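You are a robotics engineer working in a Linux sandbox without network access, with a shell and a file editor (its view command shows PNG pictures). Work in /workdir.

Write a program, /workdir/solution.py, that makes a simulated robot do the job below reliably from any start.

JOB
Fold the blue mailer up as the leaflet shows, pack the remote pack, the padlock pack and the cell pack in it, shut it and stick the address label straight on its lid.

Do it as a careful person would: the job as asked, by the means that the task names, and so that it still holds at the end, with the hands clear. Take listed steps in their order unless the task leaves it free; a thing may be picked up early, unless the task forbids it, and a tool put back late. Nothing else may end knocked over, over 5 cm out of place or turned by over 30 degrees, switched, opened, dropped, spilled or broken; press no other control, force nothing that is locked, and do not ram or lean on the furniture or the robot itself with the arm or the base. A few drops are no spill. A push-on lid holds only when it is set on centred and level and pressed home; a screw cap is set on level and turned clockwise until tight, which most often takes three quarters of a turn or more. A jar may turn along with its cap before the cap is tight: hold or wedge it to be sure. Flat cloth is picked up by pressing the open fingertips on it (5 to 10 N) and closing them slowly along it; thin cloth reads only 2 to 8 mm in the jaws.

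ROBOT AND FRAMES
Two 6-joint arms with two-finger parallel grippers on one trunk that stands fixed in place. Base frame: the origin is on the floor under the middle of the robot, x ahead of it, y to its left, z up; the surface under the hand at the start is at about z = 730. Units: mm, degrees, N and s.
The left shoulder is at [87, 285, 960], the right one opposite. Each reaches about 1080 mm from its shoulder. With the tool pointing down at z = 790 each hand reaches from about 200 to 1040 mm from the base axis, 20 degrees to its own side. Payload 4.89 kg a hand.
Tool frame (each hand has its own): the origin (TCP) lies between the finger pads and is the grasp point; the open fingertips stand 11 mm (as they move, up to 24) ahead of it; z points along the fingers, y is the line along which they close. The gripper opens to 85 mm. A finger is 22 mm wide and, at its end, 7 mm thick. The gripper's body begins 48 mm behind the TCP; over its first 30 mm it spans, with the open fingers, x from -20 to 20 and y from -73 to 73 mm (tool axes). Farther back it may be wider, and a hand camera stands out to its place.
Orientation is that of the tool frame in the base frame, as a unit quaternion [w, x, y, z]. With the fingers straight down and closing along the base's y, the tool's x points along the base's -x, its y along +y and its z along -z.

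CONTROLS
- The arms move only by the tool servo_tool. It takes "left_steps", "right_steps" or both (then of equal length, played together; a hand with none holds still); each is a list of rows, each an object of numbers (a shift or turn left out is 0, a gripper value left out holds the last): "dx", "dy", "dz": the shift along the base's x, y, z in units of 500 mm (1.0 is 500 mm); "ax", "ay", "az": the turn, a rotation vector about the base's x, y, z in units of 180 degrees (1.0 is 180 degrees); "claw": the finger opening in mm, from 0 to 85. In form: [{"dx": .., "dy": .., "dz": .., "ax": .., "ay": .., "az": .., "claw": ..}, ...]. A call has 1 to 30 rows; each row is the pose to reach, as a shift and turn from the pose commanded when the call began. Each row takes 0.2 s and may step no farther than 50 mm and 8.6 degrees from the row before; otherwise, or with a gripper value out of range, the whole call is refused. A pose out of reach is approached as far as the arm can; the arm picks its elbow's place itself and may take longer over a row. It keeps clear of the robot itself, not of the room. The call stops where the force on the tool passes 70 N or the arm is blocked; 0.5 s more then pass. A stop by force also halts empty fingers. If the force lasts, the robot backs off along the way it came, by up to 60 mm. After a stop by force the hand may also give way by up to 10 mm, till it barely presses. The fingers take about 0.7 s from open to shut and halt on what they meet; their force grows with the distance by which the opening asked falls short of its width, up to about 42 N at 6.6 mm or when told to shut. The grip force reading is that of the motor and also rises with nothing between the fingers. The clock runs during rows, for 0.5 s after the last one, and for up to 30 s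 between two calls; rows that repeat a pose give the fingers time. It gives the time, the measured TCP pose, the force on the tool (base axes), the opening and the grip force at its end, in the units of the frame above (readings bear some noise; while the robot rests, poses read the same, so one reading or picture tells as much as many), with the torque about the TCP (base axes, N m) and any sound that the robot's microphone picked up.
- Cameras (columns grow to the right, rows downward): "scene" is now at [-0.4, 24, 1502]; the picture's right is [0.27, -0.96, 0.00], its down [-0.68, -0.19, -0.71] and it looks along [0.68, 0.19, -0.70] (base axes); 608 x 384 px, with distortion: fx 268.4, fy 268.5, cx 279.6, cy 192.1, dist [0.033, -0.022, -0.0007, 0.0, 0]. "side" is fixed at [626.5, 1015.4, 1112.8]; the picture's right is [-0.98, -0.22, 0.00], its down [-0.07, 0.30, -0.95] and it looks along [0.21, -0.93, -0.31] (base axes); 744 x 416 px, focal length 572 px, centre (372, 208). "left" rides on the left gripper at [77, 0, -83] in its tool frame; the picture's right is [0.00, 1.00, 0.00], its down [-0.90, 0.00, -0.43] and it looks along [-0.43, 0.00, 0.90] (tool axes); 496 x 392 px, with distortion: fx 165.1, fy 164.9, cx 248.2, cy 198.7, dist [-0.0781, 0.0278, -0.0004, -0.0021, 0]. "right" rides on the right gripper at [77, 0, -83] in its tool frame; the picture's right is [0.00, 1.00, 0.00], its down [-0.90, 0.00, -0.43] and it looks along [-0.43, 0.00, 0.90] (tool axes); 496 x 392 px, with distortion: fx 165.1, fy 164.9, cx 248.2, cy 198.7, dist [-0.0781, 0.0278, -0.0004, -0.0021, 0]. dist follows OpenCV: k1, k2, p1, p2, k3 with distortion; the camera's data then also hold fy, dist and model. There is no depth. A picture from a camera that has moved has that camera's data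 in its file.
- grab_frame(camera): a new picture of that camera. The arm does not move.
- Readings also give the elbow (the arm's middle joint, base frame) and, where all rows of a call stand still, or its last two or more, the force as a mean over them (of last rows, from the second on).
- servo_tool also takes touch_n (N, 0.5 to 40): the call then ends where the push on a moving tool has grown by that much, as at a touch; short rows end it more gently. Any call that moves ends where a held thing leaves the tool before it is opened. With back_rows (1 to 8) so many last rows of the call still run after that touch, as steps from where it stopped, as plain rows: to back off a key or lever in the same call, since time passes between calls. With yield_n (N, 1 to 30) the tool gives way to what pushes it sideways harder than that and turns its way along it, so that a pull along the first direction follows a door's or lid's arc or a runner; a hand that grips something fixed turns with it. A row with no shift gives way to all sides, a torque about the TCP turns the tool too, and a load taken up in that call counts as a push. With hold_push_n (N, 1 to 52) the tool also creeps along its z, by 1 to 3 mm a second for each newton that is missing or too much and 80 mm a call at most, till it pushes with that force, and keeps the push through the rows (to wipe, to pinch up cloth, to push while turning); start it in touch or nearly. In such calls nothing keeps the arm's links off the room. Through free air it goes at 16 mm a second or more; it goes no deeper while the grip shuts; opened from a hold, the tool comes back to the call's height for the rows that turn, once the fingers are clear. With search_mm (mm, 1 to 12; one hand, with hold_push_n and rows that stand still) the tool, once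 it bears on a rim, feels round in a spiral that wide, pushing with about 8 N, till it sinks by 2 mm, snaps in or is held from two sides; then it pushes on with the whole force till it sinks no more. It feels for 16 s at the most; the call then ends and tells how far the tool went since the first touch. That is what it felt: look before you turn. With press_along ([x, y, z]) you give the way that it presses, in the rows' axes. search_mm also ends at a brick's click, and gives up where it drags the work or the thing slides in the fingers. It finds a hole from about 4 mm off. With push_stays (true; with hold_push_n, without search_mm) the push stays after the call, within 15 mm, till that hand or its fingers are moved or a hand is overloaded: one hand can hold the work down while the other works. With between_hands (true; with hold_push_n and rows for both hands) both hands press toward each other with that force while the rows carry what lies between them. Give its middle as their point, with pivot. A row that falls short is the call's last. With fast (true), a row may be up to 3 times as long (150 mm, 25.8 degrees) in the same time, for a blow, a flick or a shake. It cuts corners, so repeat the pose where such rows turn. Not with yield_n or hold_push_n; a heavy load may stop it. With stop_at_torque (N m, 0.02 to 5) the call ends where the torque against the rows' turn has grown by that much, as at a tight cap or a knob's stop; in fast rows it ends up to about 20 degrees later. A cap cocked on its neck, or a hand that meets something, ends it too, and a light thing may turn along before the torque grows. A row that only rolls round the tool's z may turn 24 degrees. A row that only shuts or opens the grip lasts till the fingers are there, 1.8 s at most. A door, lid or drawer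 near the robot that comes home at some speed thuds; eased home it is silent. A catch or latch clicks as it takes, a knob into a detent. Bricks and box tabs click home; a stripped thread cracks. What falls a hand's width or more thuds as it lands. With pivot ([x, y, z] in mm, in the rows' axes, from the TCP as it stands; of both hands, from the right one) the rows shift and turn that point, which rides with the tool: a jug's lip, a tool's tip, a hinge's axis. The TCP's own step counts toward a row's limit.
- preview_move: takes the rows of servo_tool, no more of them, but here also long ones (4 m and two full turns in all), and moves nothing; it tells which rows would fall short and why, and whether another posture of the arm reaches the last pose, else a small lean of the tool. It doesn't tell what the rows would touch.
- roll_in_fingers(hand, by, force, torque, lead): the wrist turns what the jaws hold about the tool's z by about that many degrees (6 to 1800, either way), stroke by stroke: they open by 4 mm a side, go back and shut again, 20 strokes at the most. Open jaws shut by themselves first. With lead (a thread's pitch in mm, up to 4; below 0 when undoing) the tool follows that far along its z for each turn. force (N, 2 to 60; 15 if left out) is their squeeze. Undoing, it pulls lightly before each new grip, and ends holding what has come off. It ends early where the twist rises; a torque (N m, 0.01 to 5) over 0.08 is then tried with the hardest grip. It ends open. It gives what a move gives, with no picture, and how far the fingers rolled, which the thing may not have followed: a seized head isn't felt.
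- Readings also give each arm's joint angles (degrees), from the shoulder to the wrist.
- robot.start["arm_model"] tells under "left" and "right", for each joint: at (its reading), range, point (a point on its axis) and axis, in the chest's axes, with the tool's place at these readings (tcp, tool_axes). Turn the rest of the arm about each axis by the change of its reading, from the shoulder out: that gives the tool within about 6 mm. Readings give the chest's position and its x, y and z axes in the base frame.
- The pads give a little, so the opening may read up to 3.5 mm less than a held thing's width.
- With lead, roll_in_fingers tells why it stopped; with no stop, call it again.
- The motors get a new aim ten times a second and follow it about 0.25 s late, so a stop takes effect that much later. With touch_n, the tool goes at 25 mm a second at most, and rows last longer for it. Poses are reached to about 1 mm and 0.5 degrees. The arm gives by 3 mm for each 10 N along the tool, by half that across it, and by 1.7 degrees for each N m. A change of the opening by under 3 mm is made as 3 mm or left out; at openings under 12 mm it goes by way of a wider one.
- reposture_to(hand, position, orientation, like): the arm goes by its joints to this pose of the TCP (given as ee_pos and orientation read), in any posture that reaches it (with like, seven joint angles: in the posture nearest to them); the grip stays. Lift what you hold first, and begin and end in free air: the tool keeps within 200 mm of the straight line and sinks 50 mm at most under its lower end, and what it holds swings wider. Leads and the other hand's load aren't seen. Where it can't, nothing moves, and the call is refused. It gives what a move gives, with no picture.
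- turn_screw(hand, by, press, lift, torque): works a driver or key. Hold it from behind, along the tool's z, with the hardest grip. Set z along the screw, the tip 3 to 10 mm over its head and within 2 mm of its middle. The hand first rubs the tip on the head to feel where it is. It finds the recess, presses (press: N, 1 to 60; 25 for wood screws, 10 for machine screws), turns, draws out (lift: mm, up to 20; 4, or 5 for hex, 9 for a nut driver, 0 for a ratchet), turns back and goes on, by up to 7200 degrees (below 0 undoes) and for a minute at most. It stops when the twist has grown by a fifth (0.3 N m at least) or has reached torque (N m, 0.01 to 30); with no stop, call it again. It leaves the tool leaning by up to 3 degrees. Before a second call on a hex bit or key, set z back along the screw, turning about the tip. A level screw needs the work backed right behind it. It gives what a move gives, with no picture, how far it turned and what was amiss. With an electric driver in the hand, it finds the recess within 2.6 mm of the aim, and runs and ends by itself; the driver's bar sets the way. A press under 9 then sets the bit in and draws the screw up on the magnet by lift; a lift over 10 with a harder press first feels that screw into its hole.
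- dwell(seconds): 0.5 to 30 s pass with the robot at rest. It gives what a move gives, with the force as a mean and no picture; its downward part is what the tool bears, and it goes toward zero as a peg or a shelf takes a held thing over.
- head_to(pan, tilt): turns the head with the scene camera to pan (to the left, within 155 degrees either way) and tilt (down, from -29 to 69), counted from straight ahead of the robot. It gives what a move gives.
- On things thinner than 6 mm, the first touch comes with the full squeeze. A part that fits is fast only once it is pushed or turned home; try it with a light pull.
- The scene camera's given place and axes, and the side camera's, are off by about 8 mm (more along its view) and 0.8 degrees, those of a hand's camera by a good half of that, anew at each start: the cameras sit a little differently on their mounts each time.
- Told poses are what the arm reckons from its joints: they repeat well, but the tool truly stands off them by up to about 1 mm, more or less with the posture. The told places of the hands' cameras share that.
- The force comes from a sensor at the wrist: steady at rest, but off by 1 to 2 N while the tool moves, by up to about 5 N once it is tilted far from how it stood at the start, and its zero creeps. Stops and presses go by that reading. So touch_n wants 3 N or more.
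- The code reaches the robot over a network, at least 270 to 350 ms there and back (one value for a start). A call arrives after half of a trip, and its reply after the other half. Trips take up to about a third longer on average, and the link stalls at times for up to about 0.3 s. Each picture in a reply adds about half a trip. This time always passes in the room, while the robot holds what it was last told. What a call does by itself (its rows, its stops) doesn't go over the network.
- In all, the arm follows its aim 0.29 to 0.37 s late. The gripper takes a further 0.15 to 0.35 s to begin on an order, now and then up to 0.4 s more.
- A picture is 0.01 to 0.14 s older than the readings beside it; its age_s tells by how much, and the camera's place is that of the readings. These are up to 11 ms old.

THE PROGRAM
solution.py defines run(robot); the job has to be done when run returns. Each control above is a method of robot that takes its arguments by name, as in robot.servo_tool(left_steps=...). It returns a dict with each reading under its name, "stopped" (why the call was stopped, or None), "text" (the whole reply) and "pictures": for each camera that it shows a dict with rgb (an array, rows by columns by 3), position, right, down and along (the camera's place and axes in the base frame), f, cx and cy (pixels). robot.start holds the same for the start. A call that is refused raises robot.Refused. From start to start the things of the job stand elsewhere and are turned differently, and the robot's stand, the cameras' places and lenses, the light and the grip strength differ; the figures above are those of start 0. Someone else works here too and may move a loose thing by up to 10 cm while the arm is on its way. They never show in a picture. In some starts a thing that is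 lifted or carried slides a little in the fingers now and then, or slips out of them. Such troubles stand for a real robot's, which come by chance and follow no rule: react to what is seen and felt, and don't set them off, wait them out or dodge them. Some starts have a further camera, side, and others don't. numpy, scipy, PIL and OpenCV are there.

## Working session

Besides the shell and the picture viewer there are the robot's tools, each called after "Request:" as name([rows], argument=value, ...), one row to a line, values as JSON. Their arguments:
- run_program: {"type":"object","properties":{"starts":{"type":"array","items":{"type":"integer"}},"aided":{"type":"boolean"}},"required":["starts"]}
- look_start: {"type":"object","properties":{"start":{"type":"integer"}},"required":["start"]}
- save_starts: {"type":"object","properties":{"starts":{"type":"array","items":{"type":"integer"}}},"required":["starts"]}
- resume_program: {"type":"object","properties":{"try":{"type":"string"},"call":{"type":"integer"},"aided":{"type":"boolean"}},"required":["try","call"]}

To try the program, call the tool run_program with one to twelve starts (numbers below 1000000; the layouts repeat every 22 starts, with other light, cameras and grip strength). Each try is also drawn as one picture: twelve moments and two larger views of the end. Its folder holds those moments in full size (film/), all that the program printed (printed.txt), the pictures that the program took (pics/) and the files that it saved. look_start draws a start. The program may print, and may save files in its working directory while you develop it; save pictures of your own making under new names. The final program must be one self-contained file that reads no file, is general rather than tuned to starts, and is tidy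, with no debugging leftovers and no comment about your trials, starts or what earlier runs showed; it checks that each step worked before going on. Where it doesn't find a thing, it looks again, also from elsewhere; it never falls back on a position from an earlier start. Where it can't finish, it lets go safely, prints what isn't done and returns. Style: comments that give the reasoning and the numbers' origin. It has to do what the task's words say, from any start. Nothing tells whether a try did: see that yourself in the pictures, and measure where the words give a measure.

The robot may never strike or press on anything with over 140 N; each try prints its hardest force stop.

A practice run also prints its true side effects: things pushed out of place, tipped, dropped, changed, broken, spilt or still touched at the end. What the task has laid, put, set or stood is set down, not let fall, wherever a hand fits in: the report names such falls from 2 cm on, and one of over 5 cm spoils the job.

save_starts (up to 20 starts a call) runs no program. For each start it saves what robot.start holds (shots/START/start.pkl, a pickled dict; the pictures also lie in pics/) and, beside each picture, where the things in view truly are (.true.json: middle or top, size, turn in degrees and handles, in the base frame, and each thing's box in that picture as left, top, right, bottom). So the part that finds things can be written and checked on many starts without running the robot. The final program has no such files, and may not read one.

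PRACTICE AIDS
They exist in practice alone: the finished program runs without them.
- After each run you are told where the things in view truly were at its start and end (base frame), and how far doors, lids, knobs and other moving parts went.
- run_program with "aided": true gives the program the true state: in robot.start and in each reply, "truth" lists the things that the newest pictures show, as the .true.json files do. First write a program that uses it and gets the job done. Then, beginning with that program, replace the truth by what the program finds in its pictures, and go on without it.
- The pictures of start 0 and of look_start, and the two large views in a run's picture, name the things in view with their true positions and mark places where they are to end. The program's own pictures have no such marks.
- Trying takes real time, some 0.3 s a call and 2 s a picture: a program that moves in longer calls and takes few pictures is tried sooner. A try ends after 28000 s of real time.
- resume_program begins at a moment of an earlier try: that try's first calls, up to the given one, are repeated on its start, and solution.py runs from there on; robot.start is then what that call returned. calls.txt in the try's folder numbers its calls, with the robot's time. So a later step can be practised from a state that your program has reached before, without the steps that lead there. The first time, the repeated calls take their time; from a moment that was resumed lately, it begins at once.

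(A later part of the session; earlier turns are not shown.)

```bash
cd /workdir; cat w/lib.py; echo -----; cat w/ch.py
```

```text
import re, numpy as np, time, json, pickle
from scipy.spatial.transform import Rotation as Rot
np.set_printoptions(precision=1,suppress=True,linewidth=200)
A=lambda *x: np.array(x,float)
def q2R(q): return Rot.from_quat([q[1],q[2],q[3],q[0]]).as_matrix()
def R2q(R):
    x,y,z,w=Rot.from_matrix(R).as_quat(); return [float(w),float(x),float(y),float(z)]
DOWN=np.diag([-1.,1,-1])
def rz(a): return Rot.from_euler('z',a,degrees=True).as_matrix()
def ry(a): return Rot.from_euler('y',a,degrees=True).as_matrix()
def rx(a): return Rot.from_euler('x',a,degrees=True).as_matrix()
sind=lambda a:np.sin(np.radians(a)); cosd=lambda a:np.cos(np.radians(a))
def reach(w): return 11+np.sqrt(57.5**2-(37-(85-w)/2)**2)-44
def split(R):
    z=R[:,2]; ax=np.cross((0,0,-1),z); n=np.linalg.norm(ax); t=ax/max(n,1e-9)*np.arctan2(n,-z[2])
    Y=Rot.from_rotvec(-t).as_matrix()@R@DOWN; return np.r_[t[:2],np.arctan2(Y[1,0],Y[0,0])]
def join(e): return Rot.from_rotvec((e[0],e[1],0)).as_matrix()@rz(np.degrees(e[2]))@DOWN
def turn(R0,R1):
    e0,e1=split(R0),split(R1); Q=[join(e0+(e1-e0)*f) for f in np.linspace(0,1,9)]
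    return 8*max(Rot.from_matrix(a@b.T).magnitude() for a,b in zip(Q,Q[1:]))
HS=('left','right')
SHORT={'left':'L','right':'R','front':'f','back':'b','ear':'E','wall':'','outer':'O','inner':'I','top':'T','lid':'lid','wing':'W'}
class Stop(Exception): pass
class B:
    def __init__(s,robot):
        s.r=robot; s.last=robot.start; s.n=0
        s.cmd={}; s.claw={}
        for h in HS: s.sync(h); s.claw[h]=float(np.clip(round(s.last[h+'_grip_width']),0,85))
        s.O=A(0,0,730); s.F=np.eye(3)
    def sync(s,h): s.cmd[h]=(np.array(s.last[h+'_ee_pos'],float),q2R(s.last[h+'_orientation']))
    def thing(s,n):
        for t in s.last.get('truth',[]):
            if t['name']==n: return t
    def frame(s):
        t=s.thing('blue mailer'); s.O=A(*t['centre'][:2],730); s.F=rz(t['yaw']+90)
    def T(s,p,R,w=None,at=(0,0,0)):
        "tool pose with the point `at` (from the middle of the fingertips' ends, tool axes) at p; all in the mailer frame"
        R=s.F@R; return (s.O+s.F@A(*p)-R@(A(*at)+A(0,0,reach(w or 0))),R,w)
    def tip(s,h):
        R=q2R(s.last[h+'_orientation'])
        return s.F.T@(np.array(s.last[h+'_ee_pos'])+R[:,2]*reach(min(85,max(0,s.last[h+'_grip_width'])))-s.O)
    def log(s,tag=''):
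        r=s.last; o=f"#{s.n} {tag}"; V=lambda v,d=1:'('+','.join(f'{x:.{d}f}' for x in v)+')'
        for h in HS: o+=f" {h[0].upper()}{V(s.tip(h),0)}F{V(s.F.T@np.array(r[h+'_contact_force']),0)}w{r[h+'_grip_width']:.0f}"
        if r.get('stopped'): o+=' STOP:'+str(r['stopped'])[:60]
        for l in r['text'].split('\n'):
            if any(k in l for k in('sound','heard','short','click')): o+=' |'+l[:150]
        m=s.thing('blue mailer')
        if m: o+=f" M{V(s.F.T@(np.array(m['centre'])-s.O),0)}y{m['yaw']+90:.0f} "+(f"t{m['tilt']} " if m['tilt'] else '')+' '.join(sorted(''.join(SHORT.get(x,x) for x in t['name'].split()[2:])+f"={t['now']:.0f}" for t in r['truth'] if 'now' in t and t['name'].startswith('blue') and abs(t['now'])>1.5))
        if type(s.r).__name__=='Fake': print(o.replace('-0,','0,').replace('-0)','0)')+s.r.report())
        else: open('log.txt','a').write(o.replace('-0,','0,').replace('-0)','0)')+'\n')
    def snap(s,tag,views=((150,25),),cam=None):
        if type(s.r).__name__=='Fake': s.r.snap(tag,views)
        elif cam: s.pic(cam)
    def go(s,tag='',step=45,astep=8,wait=0,left=None,right=None,**kw):
        tg={h:(v if isinstance(v,list) else [v]) for h,v in(('left',left),('right',right)) if v is not None}
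        m=max(len(v) for v in tg.values())
        for v in tg.values(): v+= [v[-1]]*(m-len(v))
        cur={h:(*s.cmd[h],s.claw[h]) for h in tg}; rows={h:[] for h in tg}
        for k in range(m):
            n=1
            for h in tg:
                p,R=tg[h][k][:2]
                n=max(n,int(np.ceil(np.linalg.norm(p-cur[h][0])/step)),int(np.ceil(np.degrees(turn(cur[h][1],R))/astep)))
            for h in tg:
                p,R,w=tg[h][k]; p0,R0,w0=cur[h]; w=w0 if w is None else w; e0,e1=split(R0),split(R)
                for j in range(1,n+1): rows[h].append((p0+(p-p0)*j/n,join(e0+(e1-e0)*j/n),w))
                cur[h]=(p,R,w)
        for h in tg: rows[h]+=[rows[h][-1]]*wait
        N=len(rows[h]); i=0
        while i<N:
            a={}
            for h in tg:
                p0,R0=s.cmd[h]; a[h+'_steps']=[]
                for p,R,w in rows[h][i:i+30]:
                    d=(p-p0)/500; v=Rot.from_matrix(R@R0.T).as_rotvec()/np.pi
                    a[h+'_steps'].append(dict(zip(('dx','dy','dz','ax','ay','az','claw'),map(float,(*d,*v,w)))))
            s.last=s.r.servo_tool(**a,**kw); s.n+=1
            if type(s.r).__name__!='Fake': open('text.txt','a').write(f'#{s.n} {tag}\n'+s.last['text']+'\n')
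            for h in tg:
                p,R,w=rows[h][min(N,i+30)-1]; s.cmd[h]=(p,R); s.claw[h]=w
                if 'hold_push_n' in kw or 'yield_n' in kw: s.sync(h)
            st=s.last['stopped']
            if st:
                for h in HS: s.sync(h)
                if 'left the tool' not in st: break
                s.log('  (left)'); i=min(N-1,i+int(re.search(r'row (\d+)',st)[1])-1)
                i=min(range(max(0,i-3),i+1),key=lambda k:sum(np.linalg.norm(rows[h][k][0]-s.cmd[h][0])+3*np.degrees(Rot.from_matrix(rows[h][k][1]@s.cmd[h][1].T).magnitude()) for h in tg)-k*1e-3)
            elif 'out of reach' in s.last['text']: break
            else: i+=30
        if 'out of reach' in s.last['text']: s.log('SHORT '+tag); raise Stop()
        if tag: s.log(tag)
        return s.last
    def resync(s):
        s.dwell(.5)
        for h in HS: s.sync(h)
    def pic(s,cam='side'):
        r=s.r.grab_frame(camera=cam); s.n+=1
        if 'truth' in r: s.last=dict(s.last,truth=r['truth'])
        return r['pictures'][cam]
    def dwell(s,t,tag=''):
        s.last=s.r.dwell(seconds=t); s.n+=1
        if tag: s.log(tag)
-----
from lib import *
def ori(z,x):
    z=A(*z);z/=np.linalg.norm(z);x=A(*x);x-=z*(z@x);x/=np.linalg.norm(x);return np.c_[x,np.cross(z,x),z]
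MI=np.diag([1.,-1,1]); dirv=lambda a:A(cosd(a),sind(a))
class C(B):
    def S(b,s,p,R,w=None,at=(0,0,0)):
        return b.T(p,R,w,at) if s>0 else b.T(MI@A(*p),MI@R@MI,w,MI@A(*at))
    def mv(b,s,tag,way,other=None,**kw):
        a,o=HS if s>0 else HS[::-1]
        return b.go(tag,**{a:way,o:other},**kw)
    def need(b,name,s,lo,hi=999):
        t=b.thing('blue mailer '+({1:'left ',-1:'right ',0:''}[s])+name)
        if t and not lo<=t['now']<=hi: b.log('FAIL '+name); raise Stop()
    def hold(b,s,u,v,w=40,tilt=35,deep=7):
        "the hand of side -s presses, for work on side s"
        R=rx(tilt)@rz(90)@DOWN; P=lambda z:b.S(s,(u,v,z),R,w,(11,0,0))
        b.mv(-s,'',[P(90),P(9)]); b.mv(-s,'hold',P(3-deep),step=4,wait=1)
    def front(b):
        T=b.T; v=45; at=(0,7,0)
        def Q(a,r=48):
            t=np.interp(a,[0,60,100,130],[55,45,30,20])
            return T((-51.4-r*cosd(a)-1.5*sind(a),v,1.5+r*sind(a)-1.5*cosd(a)),rx(-np.interp(a,[0,90],[0,15]))@ry(-t)@rz(-90)@DOWN,0,at)
        R=ry(-55)@rz(-90)@DOWN
        b.go(left=[T((-140,v,60),R,0,at),T((-135,v,-20),R,0,at)]); b.go('under',left=Q(-20))
        b.go('front',left=[Q(x) for x in range(-20,131,10)],step=10,wait=2); b.snap('front')
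        b.go('off',left=[Q(x) for x in range(130,50,-10)]+[T((-100,v+30,90),ry(-40)@rz(-90)@DOWN,0,at)])
    def ear(b,s,k,e=30):
        "k=-1 front, +1 back"
        R=ori((0,-cosd(e),-sind(e)),(0,0,1)); W=56; hh=38   # tool y = -u
        def P(r,n,w=W,back=0,z=0):   # inner finger's pad corner r outward of the ear's crease, n inside the wall
            return b.S(s,(k*(51.4+8-n),89.8+r,hh+z),R,w,(11,k*(w/2+back),0))
        b.mv(s,'',[P(70,-25,back=7,z=50),P(70,-25,back=7),P(34,-20,back=7)]); b.snap('ear0')
        b.mv(s,'ear90',[P(35*cosd(a)+1.5*sind(a),35*sind(a)+10*np.sin(np.radians(min(180,a*2))),back=7*(a<85)) for a in range(0,91,15)],step=8); b.snap('ear90')
        b.mv(s,'ear130',[P(-8,34),P(-18,28),P(-24,22)],step=8); b.snap('ear130')
        b.mv(s,'ear160',[P(-26,w/2-4,w) for w in(44,30,18,10)],step=8,wait=3); b.snap('ear160')
        b.mv(s,'',[P(-26,w/2-4,w) for w in(30,56)],wait=2)
        b.mv(s,'earoff',[P(-5,30),P(60,30),P(60,30,z=60)])
    def SP(b,s,v,z,t,w=0,y=0,u=0):
        "tool leaning t outward, closing along v; the point y (tool y, outward +) of the fingertips' ends at (u,v,z)"
        return b.S(s,(u,v,z),rx(-t)@DOWN,w,(0,y,0))
    def raise_side(b,s,u=25,top=85):
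        P=lambda v,z,t,u=u:b.SP(s,v,z,t,0,-7,u)
        b.mv(s,'',[P(235,80,0),P(229,6,0)]); b.mv(s,'down',P(228,-.5,0),step=3)
        b.mv(s,'edge',P(220.5,-.5,0),step=2,wait=1)
        def E(a,r): return 93.4+r*cosd(a)+1.5*sind(a),1.0+r*sind(a)-1.5*cosd(a)
        for a0 in (0,10,20): b.mv(s,'lift',[P(*E(a,127),0) for a in np.linspace(a0,a0+10,4)[1:]],step=9,wait=1)
        b.mv(s,'drop',[P(*E(29,135),0),P(*E(20,150),20),P(240,12,45)],step=20,wait=1)
        b.need('outer wall',s,3)
        b.mv(s,'under',[P(*E(5,112),50)],step=10,wait=1)
        b.mv(s,'up',[P(*E(a,112),45,u=u) for a in range(15,top+1,5)],step=12,wait=1); b.snap('up')
        b.mv(s,'back',[P(*E(a,112),45,u=u) for a in range(top,39,-10)]+[P(*E(35,150),45)],step=25)
    def chain(b,s,o,t,i,r,w):
        p=A(93.4,1.5)+63*dirv(o)+6.6*dirv(o+t)+r*dirv(o+t+i)
        return b.SP(s,*p,90-o-t-i,w)
    def precrease(b,s,o=45,tot=120):
        K=lambda *a:b.chain(s,*a)
        b.mv(s,'',[K(o,0,0,90,50),K(o,0,0,34,50)]); b.mv(s,'pinch',K(o,0,0,34,0),wait=4); b.snap('pinch')
        for f in (.25,.5,.75,1):
            b.mv(s,f'bend{f}',[K(o+(10-o)*x,tot/2*x,tot/2*x,34,0) for x in np.linspace(f-.25,f,4)[1:]],step=10,astep=6,wait=1)
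        b.snap('bent',cam='side')
        b.mv(s,'ease',[K(10+30*x,tot/2-25*x,tot/2-25*x,34,0) for x in(.33,.67,1)],step=10,astep=6,wait=1)
        b.mv(s,'open',K(40,tot/2-25,tot/2-25,34,40),wait=3)
        b.mv(s,'free',K(40,tot/2-25,tot/2-25,85,40),wait=1); b.snap('free',cam='side')
    def roll(b,s):
        def I(o,x,r=45):
            return A(93.4,1.5)+63*dirv(o)+6.6*dirv(o+x/2)+r*dirv(o+x)+1.5*dirv(o+x-90)
        def O(o,r): return A(93.4,1.5)+r*dirv(o)+1.5*dirv(o-90)
        def two(o,x,r1,r=45):
            p=I(o,x,r); d=p-O(o,r1); return b.SP(s,*p,np.degrees(np.arctan2(d[1],-d[0])),np.linalg.norm(d),-np.linalg.norm(d)/2)
        def one(o,t,back=0,r=45,w=85): return b.SP(s,*(O(o,r)+back*dirv(90-t)),t,w,w/2)
        b.mv(s,'',[b.SP(s,190,160,30,85),one(22,60,90),one(22,60)],step=30); b.snap('r0')
        b.mv(s,'r1',[one(o,np.interp(o,[30,90],[60,52])) for o in range(30,91,10)],step=8,astep=5,wait=1); b.snap('r1',cam='side')
        b.need('outer wall',s,80)
        b.mv(s,'x90',[two(90,x,45) for x in(50,60,70,80,90)],step=5,astep=4,wait=1); b.snap('x90')
        b.mv(s,'x135',[two(90,x,z) for x,z in((100,44),(110,41),(120,37),(135,33))],step=5,astep=4,wait=1); b.snap('x135',cam='side')
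        for w in (30,24,18,14,10,0):
            b.mv(s,f'w{w}',b.SP(s,95-max(w,9.6)/2,32,0,w),wait=3)
        b.snap('shut',cam='side')
        b.mv(s,'open',b.SP(s,90.1,32,0,30),wait=3)
        b.mv(s,'away',b.SP(s,90.1,110,0,30))
    def FW(b,s,a,r=38,w=0,v=-35,lift=0,pitch=0,lean=25):
        "hand of side -s pinching the front wall, folded to a; fingertips r from the crease"
        return b.S(s,(-51.4-r*cosd(a),v,1.5+lift+r*sind(a)),ry(a-90-pitch)@rx(lean)@rz(90)@DOWN,w)
    def pinch_front(b,s):
        b.mv(-s,'',[b.FW(s,50,130,50),b.FW(s,20,110,50),b.FW(s,0,90,50),b.FW(s,0,42,50)]); b.mv(-s,'pinchf',b.FW(s,0,42,0),wait=3); b.snap('pinchf')
    def under_side(b,s,u=10,top=85):
        P=lambda v,z,t,u=u:b.SP(s,v,z,t,0,-7,u)
        def E(a,r): return 93.4+r*cosd(a)+1.5*sind(a),1.0+r*sind(a)-1.5*cosd(a)
        b.mv(s,'lifted',[P(250,90,50),P(245,13,55)],other=b.FW(s,0,42,lift=45),step=30); b.snap('lifted',cam='side')
        b.mv(s,'under',P(210,13,55))
        b.mv(s,'lower',[P(*E(12,116),55),P(*E(15,112),55)],other=[b.FW(s,0,42,lift=10),b.FW(s,0,42,lift=0)],step=15,wait=1); b.snap('lower')
        b.need('outer wall',s,3)
        b.mv(s,'up',[P(*E(a,112),50,u=u) for a in range(20,top+1,5)],step=12,wait=1); b.snap('up')
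        b.mv(s,'back',[P(*E(a,112),50,u=u) for a in range(top,39,-10)]+[P(*E(35,150),45)],step=25)
    def flat_ear(b,s,k,top=170,lift=45):
        u=k*(51.4+26)
        def P(a,r=36):
            t=np.interp(a,[0,60,100,170],[55,50,35,0])
            return b.SP(s,*(A(89.8,1.5+lift)+r*dirv(a)+1.5*dirv(a-90)),t,0,-7,u)
        b.mv(s,'',[b.SP(s,160,80,55,0,-7,u),b.SP(s,160,lift-15,55,0,-7,u),P(-20)],other=b.FW(s,0,42,lift=lift))
        b.mv(s,'ear',[P(a) for a in range(-20,top+1,10)],step=10,wait=1); b.snap('ear')
        b.mv(s,'earoff',[P(a) for a in range(top,70,-15)]+[b.SP(s,140,80+lift,45,0,-7,u)],step=20)
    def under2(b,s,u=10):
        P=lambda v,z,t,u=u:b.SP(s,v,z,t,0,-7,u)
        def E(a,r): return 93.4+r*cosd(a)+1.5*sind(a),1.0+r*sind(a)-1.5*cosd(a)
        b.mv(s,'lifted',[P(250,90,50),P(245,13,55)],other=b.FW(s,0,42,lift=45),step=30)
        b.mv(s,'under',P(205,13,55))
        b.mv(s,'lower',[P(*E(10,112),55)],other=[b.FW(s,0,42,lift=10),b.FW(s,0,42,lift=0)],step=15,wait=1)
        b.mv(-s,'front',[b.FW(s,a,42) for a in range(0,91,6)]+[b.FW(s,91,42)]); b.snap('f')
        b.mv(s,'up',[P(*E(a,112),50,u=u*(90-a)/70) for a in range(20,91,5)],step=12,wait=1); b.snap('up')
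    def roll2(b,s):
        def I(x,r=45):
            t=min(x*.85,95); return A(93.4,64.5)+6.6*dirv(90+t)+r*dirv(90+x)+1.5*dirv(x)
        def two(x,z1,r=45):
            p=I(x,r); d=p-A(94.9,z1); return b.SP(s,*p,np.degrees(np.arctan2(d[1],-d[0])),np.linalg.norm(d),-np.linalg.norm(d)/2)
        b.mv(s,'open',[b.SP(s,*I(0),52,w,-w/2-7) for w in(10,20,30,40,50,60,68)],wait=1)
        for xs in((10,20,30),(40,50)): b.mv(s,f'x{xs[-1]}',[b.SP(s,*I(x),52,68,-34-7*(x<40)) for x in xs],step=10,wait=1)
        b.mv(s,'two',[two(60,42)],wait=2); b.snap('two')
        b.mv(s,'x90',[two(x,43) for x in(70,80,90)],step=5,astep=4,wait=1); b.snap('x90')
        b.mv(s,'x135',[two(x,z) for x,z in((100,42),(110,40),(120,37),(135,33))],step=5,astep=4,wait=1); b.snap('x135',cam='side')
        for w in (30,24,18,14,10,0):
            b.mv(s,f'w{w}',b.SP(s,95-max(w,9.6)/2,32,0,w),wait=3)
        b.snap('shut',cam='side')
        b.mv(s,'open',b.SP(s,90.1,32,0,30),wait=3)
        b.mv(s,'away',b.SP(s,90.1,110,0,30))
```

```bash
cd /workdir; cat w/ch2.py; echo -----; cat w/ch3.py
```

```text
from ch import *
def E(a,r): return 93.4+r*cosd(a)+1.5*sind(a),1.0+r*sind(a)-1.5*cosd(a)
class D(C):
    def pinch_front(b,s,a=26):
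        R=ry(a-90)@rx(25)@rz(90)@DOWN; P=lambda u,z,w:b.S(s,(u,-35,z),R,w)
        b.mv(-s,'',[P(-135,90,50),P(-132,24,50),P(-120,12,50),P(-89.2,3,50)]); b.mv(-s,'fork',[P(-89.2,3,w) for w in(35,18)],wait=2)
        b.mv(-s,'pinchf',[P(-89.2,12,18),P(-89.2,20,18),P(-89.2,20,0)],wait=3); b.snap('pinchf')
    def swing(b,s,top=102,rest=45):
        R=ori((.08,-sind(52),-cosd(52)),(0,0,1)); H=lambda z,u=140,v=68:b.S(s,(u,v,z),R,0,(-11,0,0))
        def G(a):
            r=102.8+2*sind(min(a,90)); c=a+np.interp(a,[0,70],[26,0])
            return b.S(s,(51.4-r*cosd(a)-42*cosd(c),-35,1.5+r*sind(a)+42*sind(c)),ry(c-90)@rx(25)@rz(90)@DOWN,0)
        b.mv(s,'',[H(90,100,110),H(25),H(8)]); b.mv(s,'press',H(0),step=4,wait=1); b.snap('press')
        b.mv(-s,'swing',[G(a) for a in list(range(0,top,7))+[top]],step=25,wait=1); b.snap('swing')
        b.mv(-s,'ease',[G(a) for a in list(range(top,rest,-7))+[rest]],step=25)
        b.mv(s,'',[H(20,135,80),H(50,135,185),H(90,120,200)])
        b.mv(-s,'lay',[G(a) for a in list(range(rest,0,-7))+[0]],step=25); b.snap('lay')
    def front_up(b,s,a0=28):
        b.mv(-s,'front',[b.FW(s,a,42) for a in range(a0,91,7)]+[b.FW(s,91,42)])
    def under3(b,s,u=-15):
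        P=lambda v,z,t,u=u:b.SP(s,v,z,t,0,-7,u)
        b.mv(s,'lifted',[P(200,120,55),P(250,70,55),P(245,13,55)],other=[b.FW(s,80,42,lift=15),b.FW(s,65,42,lift=40),b.FW(s,60,42,lift=45)],step=30); b.snap('lifted')
        b.mv(s,'under',P(205,13,55))
        b.mv(s,'lower',[P(*E(10,112),55)],other=[b.FW(s,70,42,lift=20),b.FW(s,80,42),b.FW(s,91,42)],step=15,wait=1)
        b.mv(s,'up',[P(*E(a,112),50,u=u*(90-a)/70) for a in range(20,91,5)],step=12,wait=1); b.snap('up')
    def roll3(b,s):
        def I(x,r=45):
            t=min(x*.85,95); return A(93.4,64.5)+6.6*dirv(90+t)+r*dirv(90+x)+1.5*dirv(x)
        def two(x,z1,r=45):
            p=I(x,r); d=p-A(94.9,z1); return b.SP(s,*p,np.degrees(np.arctan2(d[1],-d[0])),np.linalg.norm(d),-np.linalg.norm(d)/2)
        b.mv(s,'open',[b.SP(s,*I(0),52,w,-w/2-7) for w in(10,20,30,40,50,60,68)],wait=1)
        b.mv(s,'x50',[b.SP(s,*I(x),52,68,-34-7*(x<40)) for x in (10,20,30,40,50)],step=10)
        b.mv(s,'two',[two(60,42)],wait=1); b.snap('two')
        b.mv(s,'x135',[two(x,z) for x,z in((70,43),(80,43),(90,43),(100,42),(110,40),(120,37),(135,33))],step=6,astep=5,wait=1); b.snap('x135')
        b.mv(s,'down',b.SP(s,95-17,9,0,34),step=8,wait=1)
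        for w in (28,22,16,10,0): b.mv(s,f'w{w}',b.SP(s,95-max(w,9.6)/2,9,0,w),wait=2)
        b.snap('shut',cam='side')
        b.mv(s,'open',b.SP(s,90.1,9,0,30),wait=2)
        b.mv(s,'away',b.SP(s,90.1,85,0,30))
        b.mv(s,'',b.SP(s,88,72,0,0),wait=3); b.mv(s,'top',b.SP(s,88,60,0,0),step=4,wait=1); b.mv(s,'off',b.SP(s,88,85,0,0))
    def round(b,s,tag,k,a,h,v0,A1,A2,over,el=35,yw=15,base=(51.4,1.5)):
        "push a flap round; its parent stands at angle a (k=+1 back, -1 front), hinge at v0, h up the parent"
        e1=A(0,1,0); e3=A(k*cosd(a),0,sind(a)); e2=A(-k*sind(a),0,cosd(a)); O=A(k*base[0],v0,base[1])+h*e3
        d=-cosd(el)*(cosd(yw)*e1+sind(yw)*e2)-sind(el)*e3; R=ori(d,(-1,0,0))
        Q=lambda x,y,up=0:b.S(s,O+x*e1+y*e2+A(0,0,up),R,0)
        arc=lambda a0,a1:[Q(A1*cosd(t)+2,A2*sind(t)) for t in range(a0,a1,15 if a1>a0 else -15)]
        b.mv(s,'',[Q(85,-35,25),Q(A1,-32)]); b.snap(tag+'0')
        b.mv(s,tag+'90',[Q(A1+2,-15)]+arc(0,91),step=12); b.snap(tag+'90')
        b.mv(s,tag,arc(105,151)+[Q(-A1+4,15-over)],step=10,wait=1); b.snap(tag)
        b.mv(s,tag+'off',[Q(-A1+4,A2),Q(-10,A2+8),Q(40,A2+8),Q(70,A2+8,25)],step=30)
    def back_up(b,s,a0=25,top=99,r=110):
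        R=ori((.12,-cosd(22),-sind(22)),(-1,0,0))
        P=lambda a,v=104:b.S(s,(51.4+r*cosd(a)+12*sind(a),v,1.5+r*sind(a)-12*cosd(a)),R,0)
        b.mv(s,'',[b.S(s,(60,170,95),R,0),P(a0+15,175),P(a0,165)]); b.mv(s,'bu0',P(a0)); b.snap('bu0')
        for k,q in enumerate(((a0+10,66),(70,86),(90,top+1))): b.mv(s,'bu',[P(a) for a in range(*q,5)],step=15,wait=1)
        b.snap('bu')
        b.mv(s,'buoff',[P(80),P(80,175)])
    def WP(b,s,w=0,lift=0,z=32,u=-5,dv=0):
        return b.S(s,(u,90.1+dv,z+lift),ry(-15)@DOWN,w)
    def wall_pinch(b,s):
        b.mv(s,'',[b.WP(s,36,70,dv=60),b.WP(s,36,60),b.WP(s,36)]); b.mv(s,'wpinch',b.WP(s,0),wait=3)
    def wall_release(b,s):
        b.mv(s,'',b.WP(s,36),wait=2); b.mv(s,'wrel',b.WP(s,36,65))
    def front_release(b,s):
        b.mv(-s,'frel',b.FW(s,90,42,36),wait=2); b.mv(-s,'',[b.FW(s,90,100,36)])
    def under4(b,s,u=0):
        P=lambda v,z,t,u=u:b.SP(s,v,z,t,0,-7,u)
        b.mv(s,'lifted',[P(200,120,55),P(250,70,55),P(245,13,55)],other=[b.WP(-s),b.WP(-s,0,35)],step=30); b.snap('lifted')
        b.mv(s,'under',P(205,13,55))
        b.mv(s,'lower',[P(*E(10,112),55)],other=[b.WP(-s)],step=15,wait=1)
        b.mv(s,'up',[P(*E(a,112),50) for a in range(20,91,5)],step=12,wait=1); b.snap('up')
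    def tuck(b,s,top=135,lean=30,v=25):
        def G(t,l=0,r=28,w=0):
            K=A(51.4-99*sind(l),v,63.9+99*cosd(l)); c=l+t
            return b.S(s,K+r*A(-sind(c),0,cosd(c)),ry(-c)@rx(-lean)@rz(-90)@DOWN,w)
        b.mv(s,'',[G(25,0,130,50),G(0,0,95,50),G(0,0,28,50)]); b.mv(s,'tpinch',G(0),wait=3); b.snap('tp')
        L=lambda t:np.interp(t,[0,70,top],[0,0,-18])
        b.mv(s,'tuck',[G(t,L(t)) for t in list(range(0,top,7))+[top]],wait=1); b.snap('tuck')
        b.mv(s,'tease',[G(t,L(t)) for t in range(top,69,-7)]); b.mv(s,'topen',G(72,0,28,40),wait=2); b.mv(s,'toff',G(72,0,95,40))
    def lid_hold(b,s):
        R=ori((0,-sind(35),-cosd(35)),(0,0,-1)); P=lambda z,v=90.5:b.S(s,(0,v,z),R,60,(11,0,0))
        b.mv(s,'',[P(110,125),P(72)]); b.mv(s,'lhold',P(63),step=4,wait=1); b.snap('lhold')
    def shut(b,s,v=15):
        def G(l,t,ra,rb):
            d=A(-sind(l),cosd(l)); K=A(51.4,63.9)+99*d; e=A(-sind(l+t),cosd(l+t))
            a=K-ra*d+1.5*A(d[1],-d[0]); c=K+rb*e+1.5*A(e[1],-e[0]); y=a-c; w=np.linalg.norm(y); m=(a+c)/2
            return b.S(s,(m[0],v,m[1]),ry(-np.degrees(np.arctan2(y[1],y[0])))@rz(-90)@DOWN,w)
        def F(l,ra,tilt,w=85,back=0,z=0):
            d=A(-sind(l),cosd(l)); a=A(51.4,63.9)+(99-ra)*d+(1.5+back)*A(d[1],-d[0])
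            return b.S(s,(a[0],v,a[1]+z),ry(-tilt)@rz(-90)@DOWN,w,(0,w/2,0))
        b.mv(s,'',[F(0,25,5,back=10,z=70),F(0,25,5,back=10)]); b.snap('s0')
        b.mv(s,'s25',[F(l,25,5) for l in range(0,26,5)],step=12); b.snap('s25')
        b.mv(s,'s40',[G(30,72,25,48),G(36,82,27,46),G(41,92,29,44)],wait=2)
        b.mv(s,'s48',[G(44,102,30,42),G(47,109,31,40),G(50,114,32,38)],wait=2); b.snap('s50')
        b.mv(s,'s64',[G(l,114,32,38) for l in(54,58,62,64)],wait=1); b.snap('s64',cam='side')
        b.mv(s,'sopen',[F(64,32,25,w) for w in(50,60,70,80)],wait=1)
        b.mv(s,'s88',[F(l,28,np.interp(l,[64,85],[25,0]),80) for l in(68,72,76,80,84,88)],step=8,wait=1); b.snap('s88')
        b.mv(s,'s92',F(92,28,0,80),wait=1); b.mv(s,'soff',F(90,28,0,80,z=50)); b.snap('end',cam='side')
    def BW(b,s,a,r,v,el=None):
        "closed fingers' side against the outside of the back wall or lid, folded to a"
        el=np.interp(a,[60,100,140],[22,35,48]) if el is None else el
        du=np.interp(a,[40,85,105,140],[.12,-.2,-.2,.05]); roll=np.interp(a,[95,140],[0,50])
        R=ori((du,-cosd(el),-sind(el)),(-cosd(roll),0,sind(roll)))
        n=A(sind(a),0,-cosd(a)); off=1.5+11*abs(R[:,0]@n)+7*abs(R[:,1]@n)
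        return b.S(s,A(51.4+r*cosd(a),v,1.5+r*sind(a))+off*n,R,0)
    def over_back(b,s,a0=25,top=139,holds=(20,)):
        P=lambda a,v=None:b.BW(s,a,np.interp(a,[80,105],[110,50]),np.interp(a,[80,105],[104,68]) if v is None else v)
        b.mv(s,'',[P(a0+15,200),P(a0,165)]); b.mv(s,'bu0',P(a0)); b.snap('bu0')
        b.mv(s,'bu80',[P(a) for a in range(a0,81,5)],step=20); b.snap('bu80')
        b.mv(s,'bu105',[P(a) for a in range(80,106,5)],step=20); b.snap('bu105')
        for t in holds:
            b.mv(s,'over',[P(a) for a in list(range(105,top,5))+[top]],step=12); b.dwell(t,'held'); b.snap('over',cam='side')
            b.mv(s,'',[P(a) for a in range(top,104,-7)]+[b.BW(s,a,50,68,35) for a in (100,90,80,68)]); b.dwell(.5,'rest'); b.snap('rest')
        b.mv(s,'buoff',b.BW(s,68,55,175,35))
    def nudge_back(b,s,top=93,tag='nudge'):
        R=ori((-.15,-cosd(28),-sind(28)),(-1,0,0)); P=lambda a,v=79,z=0:b.S(s,(51.4+50*cosd(a)+13,v,48+z),R,0)
        b.mv(s,'',[P(90,175,35),P(62,150,10),P(62)]); b.mv(s,tag,[P(80),P(top)],step=10,wait=1); b.snap(tag)
        b.mv(s,tag+'off',[P(80),P(68),P(68,150,10),P(90,175,35)],step=25)
    def under5(b,s,u=-15):
        P=lambda v,z,t,u=u:b.SP(s,v,z,t,0,-7,u)
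        b.mv(s,'lifted',[P(200,120,55),P(250,70,55),P(245,13,55)],other=[b.FW(s,70,42,lift=8),b.FW(s,50,42,lift=22),b.FW(s,42,42,lift=38)],step=30); b.snap('lifted')
        b.mv(s,'under',P(205,13,55))
        b.mv(s,'lower',[P(*E(10,112),55)],other=[b.FW(s,50,42,lift=12),b.FW(s,60,42),b.FW(s,75,42),b.FW(s,91,42)],step=15,wait=1)
        b.mv(s,'up',[P(*E(a,112),50,u=u*(90-a)/70) for a in range(20,91,5)],step=12,wait=1); b.snap('up')
    def nudge2(b,s,a0=48,top=96,tag='nudge'):
        P=lambda a,v=104:b.BW(s,a,110,v)
        b.mv(s,'',[P(a0+25,200),P(a0,170),P(a0)]); b.mv(s,tag,[P(a) for a in range(a0,top+1,6)],step=20); b.snap(tag)
        b.mv(s,tag+'off',[P(a) for a in range(top-4,72,-2)]+[P(64),P(64,170),P(85,200)],step=25)
    def side_off(b,s):
        P=lambda v,z,t:b.SP(s,v,z,t,0,-7,0)
        b.mv(s,'sideoff',[P(*E(a,112),50) for a in range(80,29,-10)]+[P(*E(28,150),50)],step=25)
    def side_on(b,s):
        P=lambda v,z,t:b.SP(s,v,z,t,0,-7,0)
        b.mv(s,'',[P(*E(35,165),50),P(*E(22,150),50),P(*E(22,112),50)]); b.mv(s,'up',[P(*E(a,112),50) for a in range(30,91,5)],step=12,wait=1)
-----
from ch2 import *
class G(D):
    def tuck(b,s,top=138,lean=30,v=25,back=48,fwd=18):
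        def G(t,l=0,r=28,w=0):
            K=A(51.4-99*sind(l),v,63.9+99*cosd(l)); c=l+t
            return b.S(s,K+r*A(-sind(c),0,cosd(c)),ry(-c)@rx(-lean)@rz(-90)@DOWN,w)
        b.mv(s,'',[G(25,0,130,50),G(0,0,95,50),G(0,0,28,50)]); b.mv(s,'tpinch',G(0),wait=3); b.snap('tp')
        L=lambda t:np.interp(t,[0,55,top],[0,0,-back])
        b.mv(s,'tuck',[G(t,L(t)) for t in list(range(0,top,7))+[top]],wait=1); b.dwell(2); b.snap('tuck')
        b.mv(s,'tease',[G(t,l) for t,l in zip(np.linspace(top,80,8),np.linspace(-back,-15,8))]); b.mv(s,'topen',G(80,-15,28,40),wait=2); b.mv(s,'toff',G(80,-15,95,40))
    def wing(b,s,l=-16,e=28,hh=62,W=60,gap=20):
        M=ry(-l); R=M@ori((0,-cosd(e),-sind(e)),(0,0,1))
        def P(r,n,w=W,back=0,z=0):   # front finger's pad corner r outward of the crease, n ahead of the lid's middle plane
            return b.S(s,A(51.4,81.8,63.9)+M@A(-n,r,hh+z),R,w,(11,w/2+back,0))
        b.mv(s,'',[P(110,40,z=50),P(90,-30,back=7,z=30),P(85,-30,back=7),P(36,-22,back=7)]); b.snap('wing0')
        b.mv(s,'wing90',[P(37*cosd(a)+1.5*sind(a),36*sind(a)+14*np.sin(np.radians(min(180,a*2))),back=7*(a<85)) for a in range(0,91,15)],step=8); b.snap('wing90')
        b.mv(s,'wing130',[P(-8,34),P(-18,30),P(-28,28)],step=8); b.snap('wing130')
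        b.mv(s,'wing150',[P(-30,w-2,w) for w in(34,26,gap)],step=8,wait=14); b.snap('wing150')
        b.mv(s,'',[P(-28,w/2+5,w) for w in(34,56)],wait=2)
        b.mv(s,'wingoff',[P(-5,34),P(70,34),P(90,34,z=60)],step=30)
    def FP(b,s,w=0,r=40,v=40): return b.FW(-s,90,r,w,v=-v)
    def front_pinch(b,s):
        b.mv(s,'',[b.S(s,(-90,110,150),rx(-25)@rz(-90)@DOWN,30),b.FW(-s,105,85,30,v=-45,pitch=10),b.FP(s,30,72),b.FP(s,30)]); b.mv(s,'fpinch',b.FP(s),wait=3)
    def front_off(b,s):
        b.mv(s,'',b.FP(s,24),wait=2); b.mv(s,'foff',[b.FP(s,24,72),b.S(s,(-90,70,150),rx(-25)@rz(-90)@DOWN,24)])
    def lid_hold(b,s,deep=5):
        R=ry(-42)@rz(-90)@DOWN; P=lambda z,v=98.5:b.S(s,(0,v,z),R,0,(0,-7,0))
        b.mv(s,'',[P(130,150),P(100,110),P(76)]); b.mv(s,'lhold',P(66-deep),step=4,wait=1); b.snap('lhold')
    def shut(b,s,v=0,l0=-20):
        def G(l,t,rb,tilt,w=None,up=0):
            d=A(-sind(l),cosd(l)); K=A(51.4,63.9)+99*d; e=A(-sind(l+t),cosd(l+t)); n=A(d[1],-d[0]); y=dirv(tilt)
            c=K+rb*e+1.5*A(e[1],-e[0])+A(0,up); w=w or min(55,(1.5-(c-K)@n)/(y@n))
            return b.S(s,(c[0],v,c[1]),ry(-tilt)@rz(-90)@DOWN,w,(0,-w/2,0))
        def F(l,ra,tilt,w=85,back=0,z=0):
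            d=A(-sind(l),cosd(l)); a=A(51.4,63.9)+(99-ra)*d+(1.5+back)*A(d[1],-d[0])
            return b.S(s,(a[0],v,a[1]+z),ry(-tilt)@rz(-90)@DOWN,w,(0,w/2,0))
        b.mv(s,'',[b.S(s,(-20,40,260),rz(-90)@DOWN,55),G(l0,80,24,0,55,40),G(l0,80,24,0,55,10)]); b.snap('s0')
        b.mv(s,'s10',[G(l0+2,86,24,0,55,2),G(l0+6,94,25,0,55,1),G(l0+12,98,26,0,55)],step=6,wait=1); b.snap('s10')
        b.mv(s,'s20',[G(l,100,28,0,50) for l in range(-5,21,5)],step=10,wait=1); b.snap('s20')
        b.mv(s,'s50',[G(l,np.interp(l,[20,48],[100,114]),np.interp(l,[20,48],[28,38]),np.interp(l,[25,60],[0,22])) for l in range(25,51,5)],step=10,wait=1); b.snap('s50')
        def H(l,uc,zc,ra=32):
            d=A(-sind(l),cosd(l)); y=A(51.4,63.9)+(99-ra)*d+1.5*A(d[1],-d[0])-A(uc,zc); w=np.linalg.norm(y)
            return b.S(s,(uc,v,zc),ry(-np.degrees(np.arctan2(y[1],y[0])))@rz(-90)@DOWN,w,(0,-w/2,0))
        b.mv(s,'s64',[H(55,-39,79),H(60,-40,75),H(65,-42,73)],step=6,wait=1); b.snap('s64',cam='side')
        b.mv(s,'s77',[H(69,-44,72),H(73,-46,71),H(77,-49,70)],step=6,wait=1); b.snap('s77',cam='side')
        b.mv(s,'sopen',[F(77,32,15,w) for w in(45,60)],wait=1); b.snap('sopen')
        b.mv(s,'s88',[F(l,30,np.interp(l,[77,86],[15,0]),60) for l in(80,84,88)],step=8,wait=1); b.snap('s88')
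        b.mv(s,'s92',F(93,30,0,60),wait=1); b.mv(s,'soff',F(90,30,0,60,z=50)); b.snap('end',cam='side')
    def ang(b,name):
        t=b.thing('blue mailer '+name); return t['now'] if t else None
    def top_press(b,s):
        b.mv(s,'',b.SP(s,88,72,0,0),wait=3)
        for z in (60,57,54,51):
            r=b.mv(s,f'top{z}',b.SP(s,88,z,0,0),step=4,wait=1)
            if 'click' in r['text']: break
        b.mv(s,'off',b.SP(s,88,85,0,0)); return 'click' in r['text']
    def roll4(b,s):
        def I(x,r=45):
            t=min(x*.85,95); return A(93.4,64.5)+6.6*dirv(90+t)+r*dirv(90+x)+1.5*dirv(x)
        def two(x,z1,r=45):
            p=I(x,r); d=p-A(94.9,z1); return b.SP(s,*p,np.degrees(np.arctan2(d[1],-d[0])),np.linalg.norm(d),-np.linalg.norm(d)/2)
        b.mv(s,'open',[b.SP(s,*I(0),52,w,-w/2-7) for w in(10,20,30,40,50,60,68)],wait=1)
        b.mv(s,'x50',[b.SP(s,*I(x),52,68,-34-7*(x<40)) for x in (10,20,30,40,50)],step=10)
        b.mv(s,'two',[two(60,42)],wait=1)
        b.mv(s,'x135',[two(x,z) for x,z in((70,43),(80,43),(90,43),(100,42),(110,40),(120,37),(135,33))],step=6,astep=5,wait=1)
        b.mv(s,'down',b.SP(s,95-17,9,0,34),step=8,wait=1)
        for w in (26,18,10,0): b.mv(s,f'w{w}',b.SP(s,95-max(w,9.6)/2,9,0,w),wait=2)
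        b.dwell(2)
        b.mv(s,'open',b.SP(s,90.1,9,0,30),wait=2)
        b.mv(s,'away',b.SP(s,90.1,85,0,30))
```

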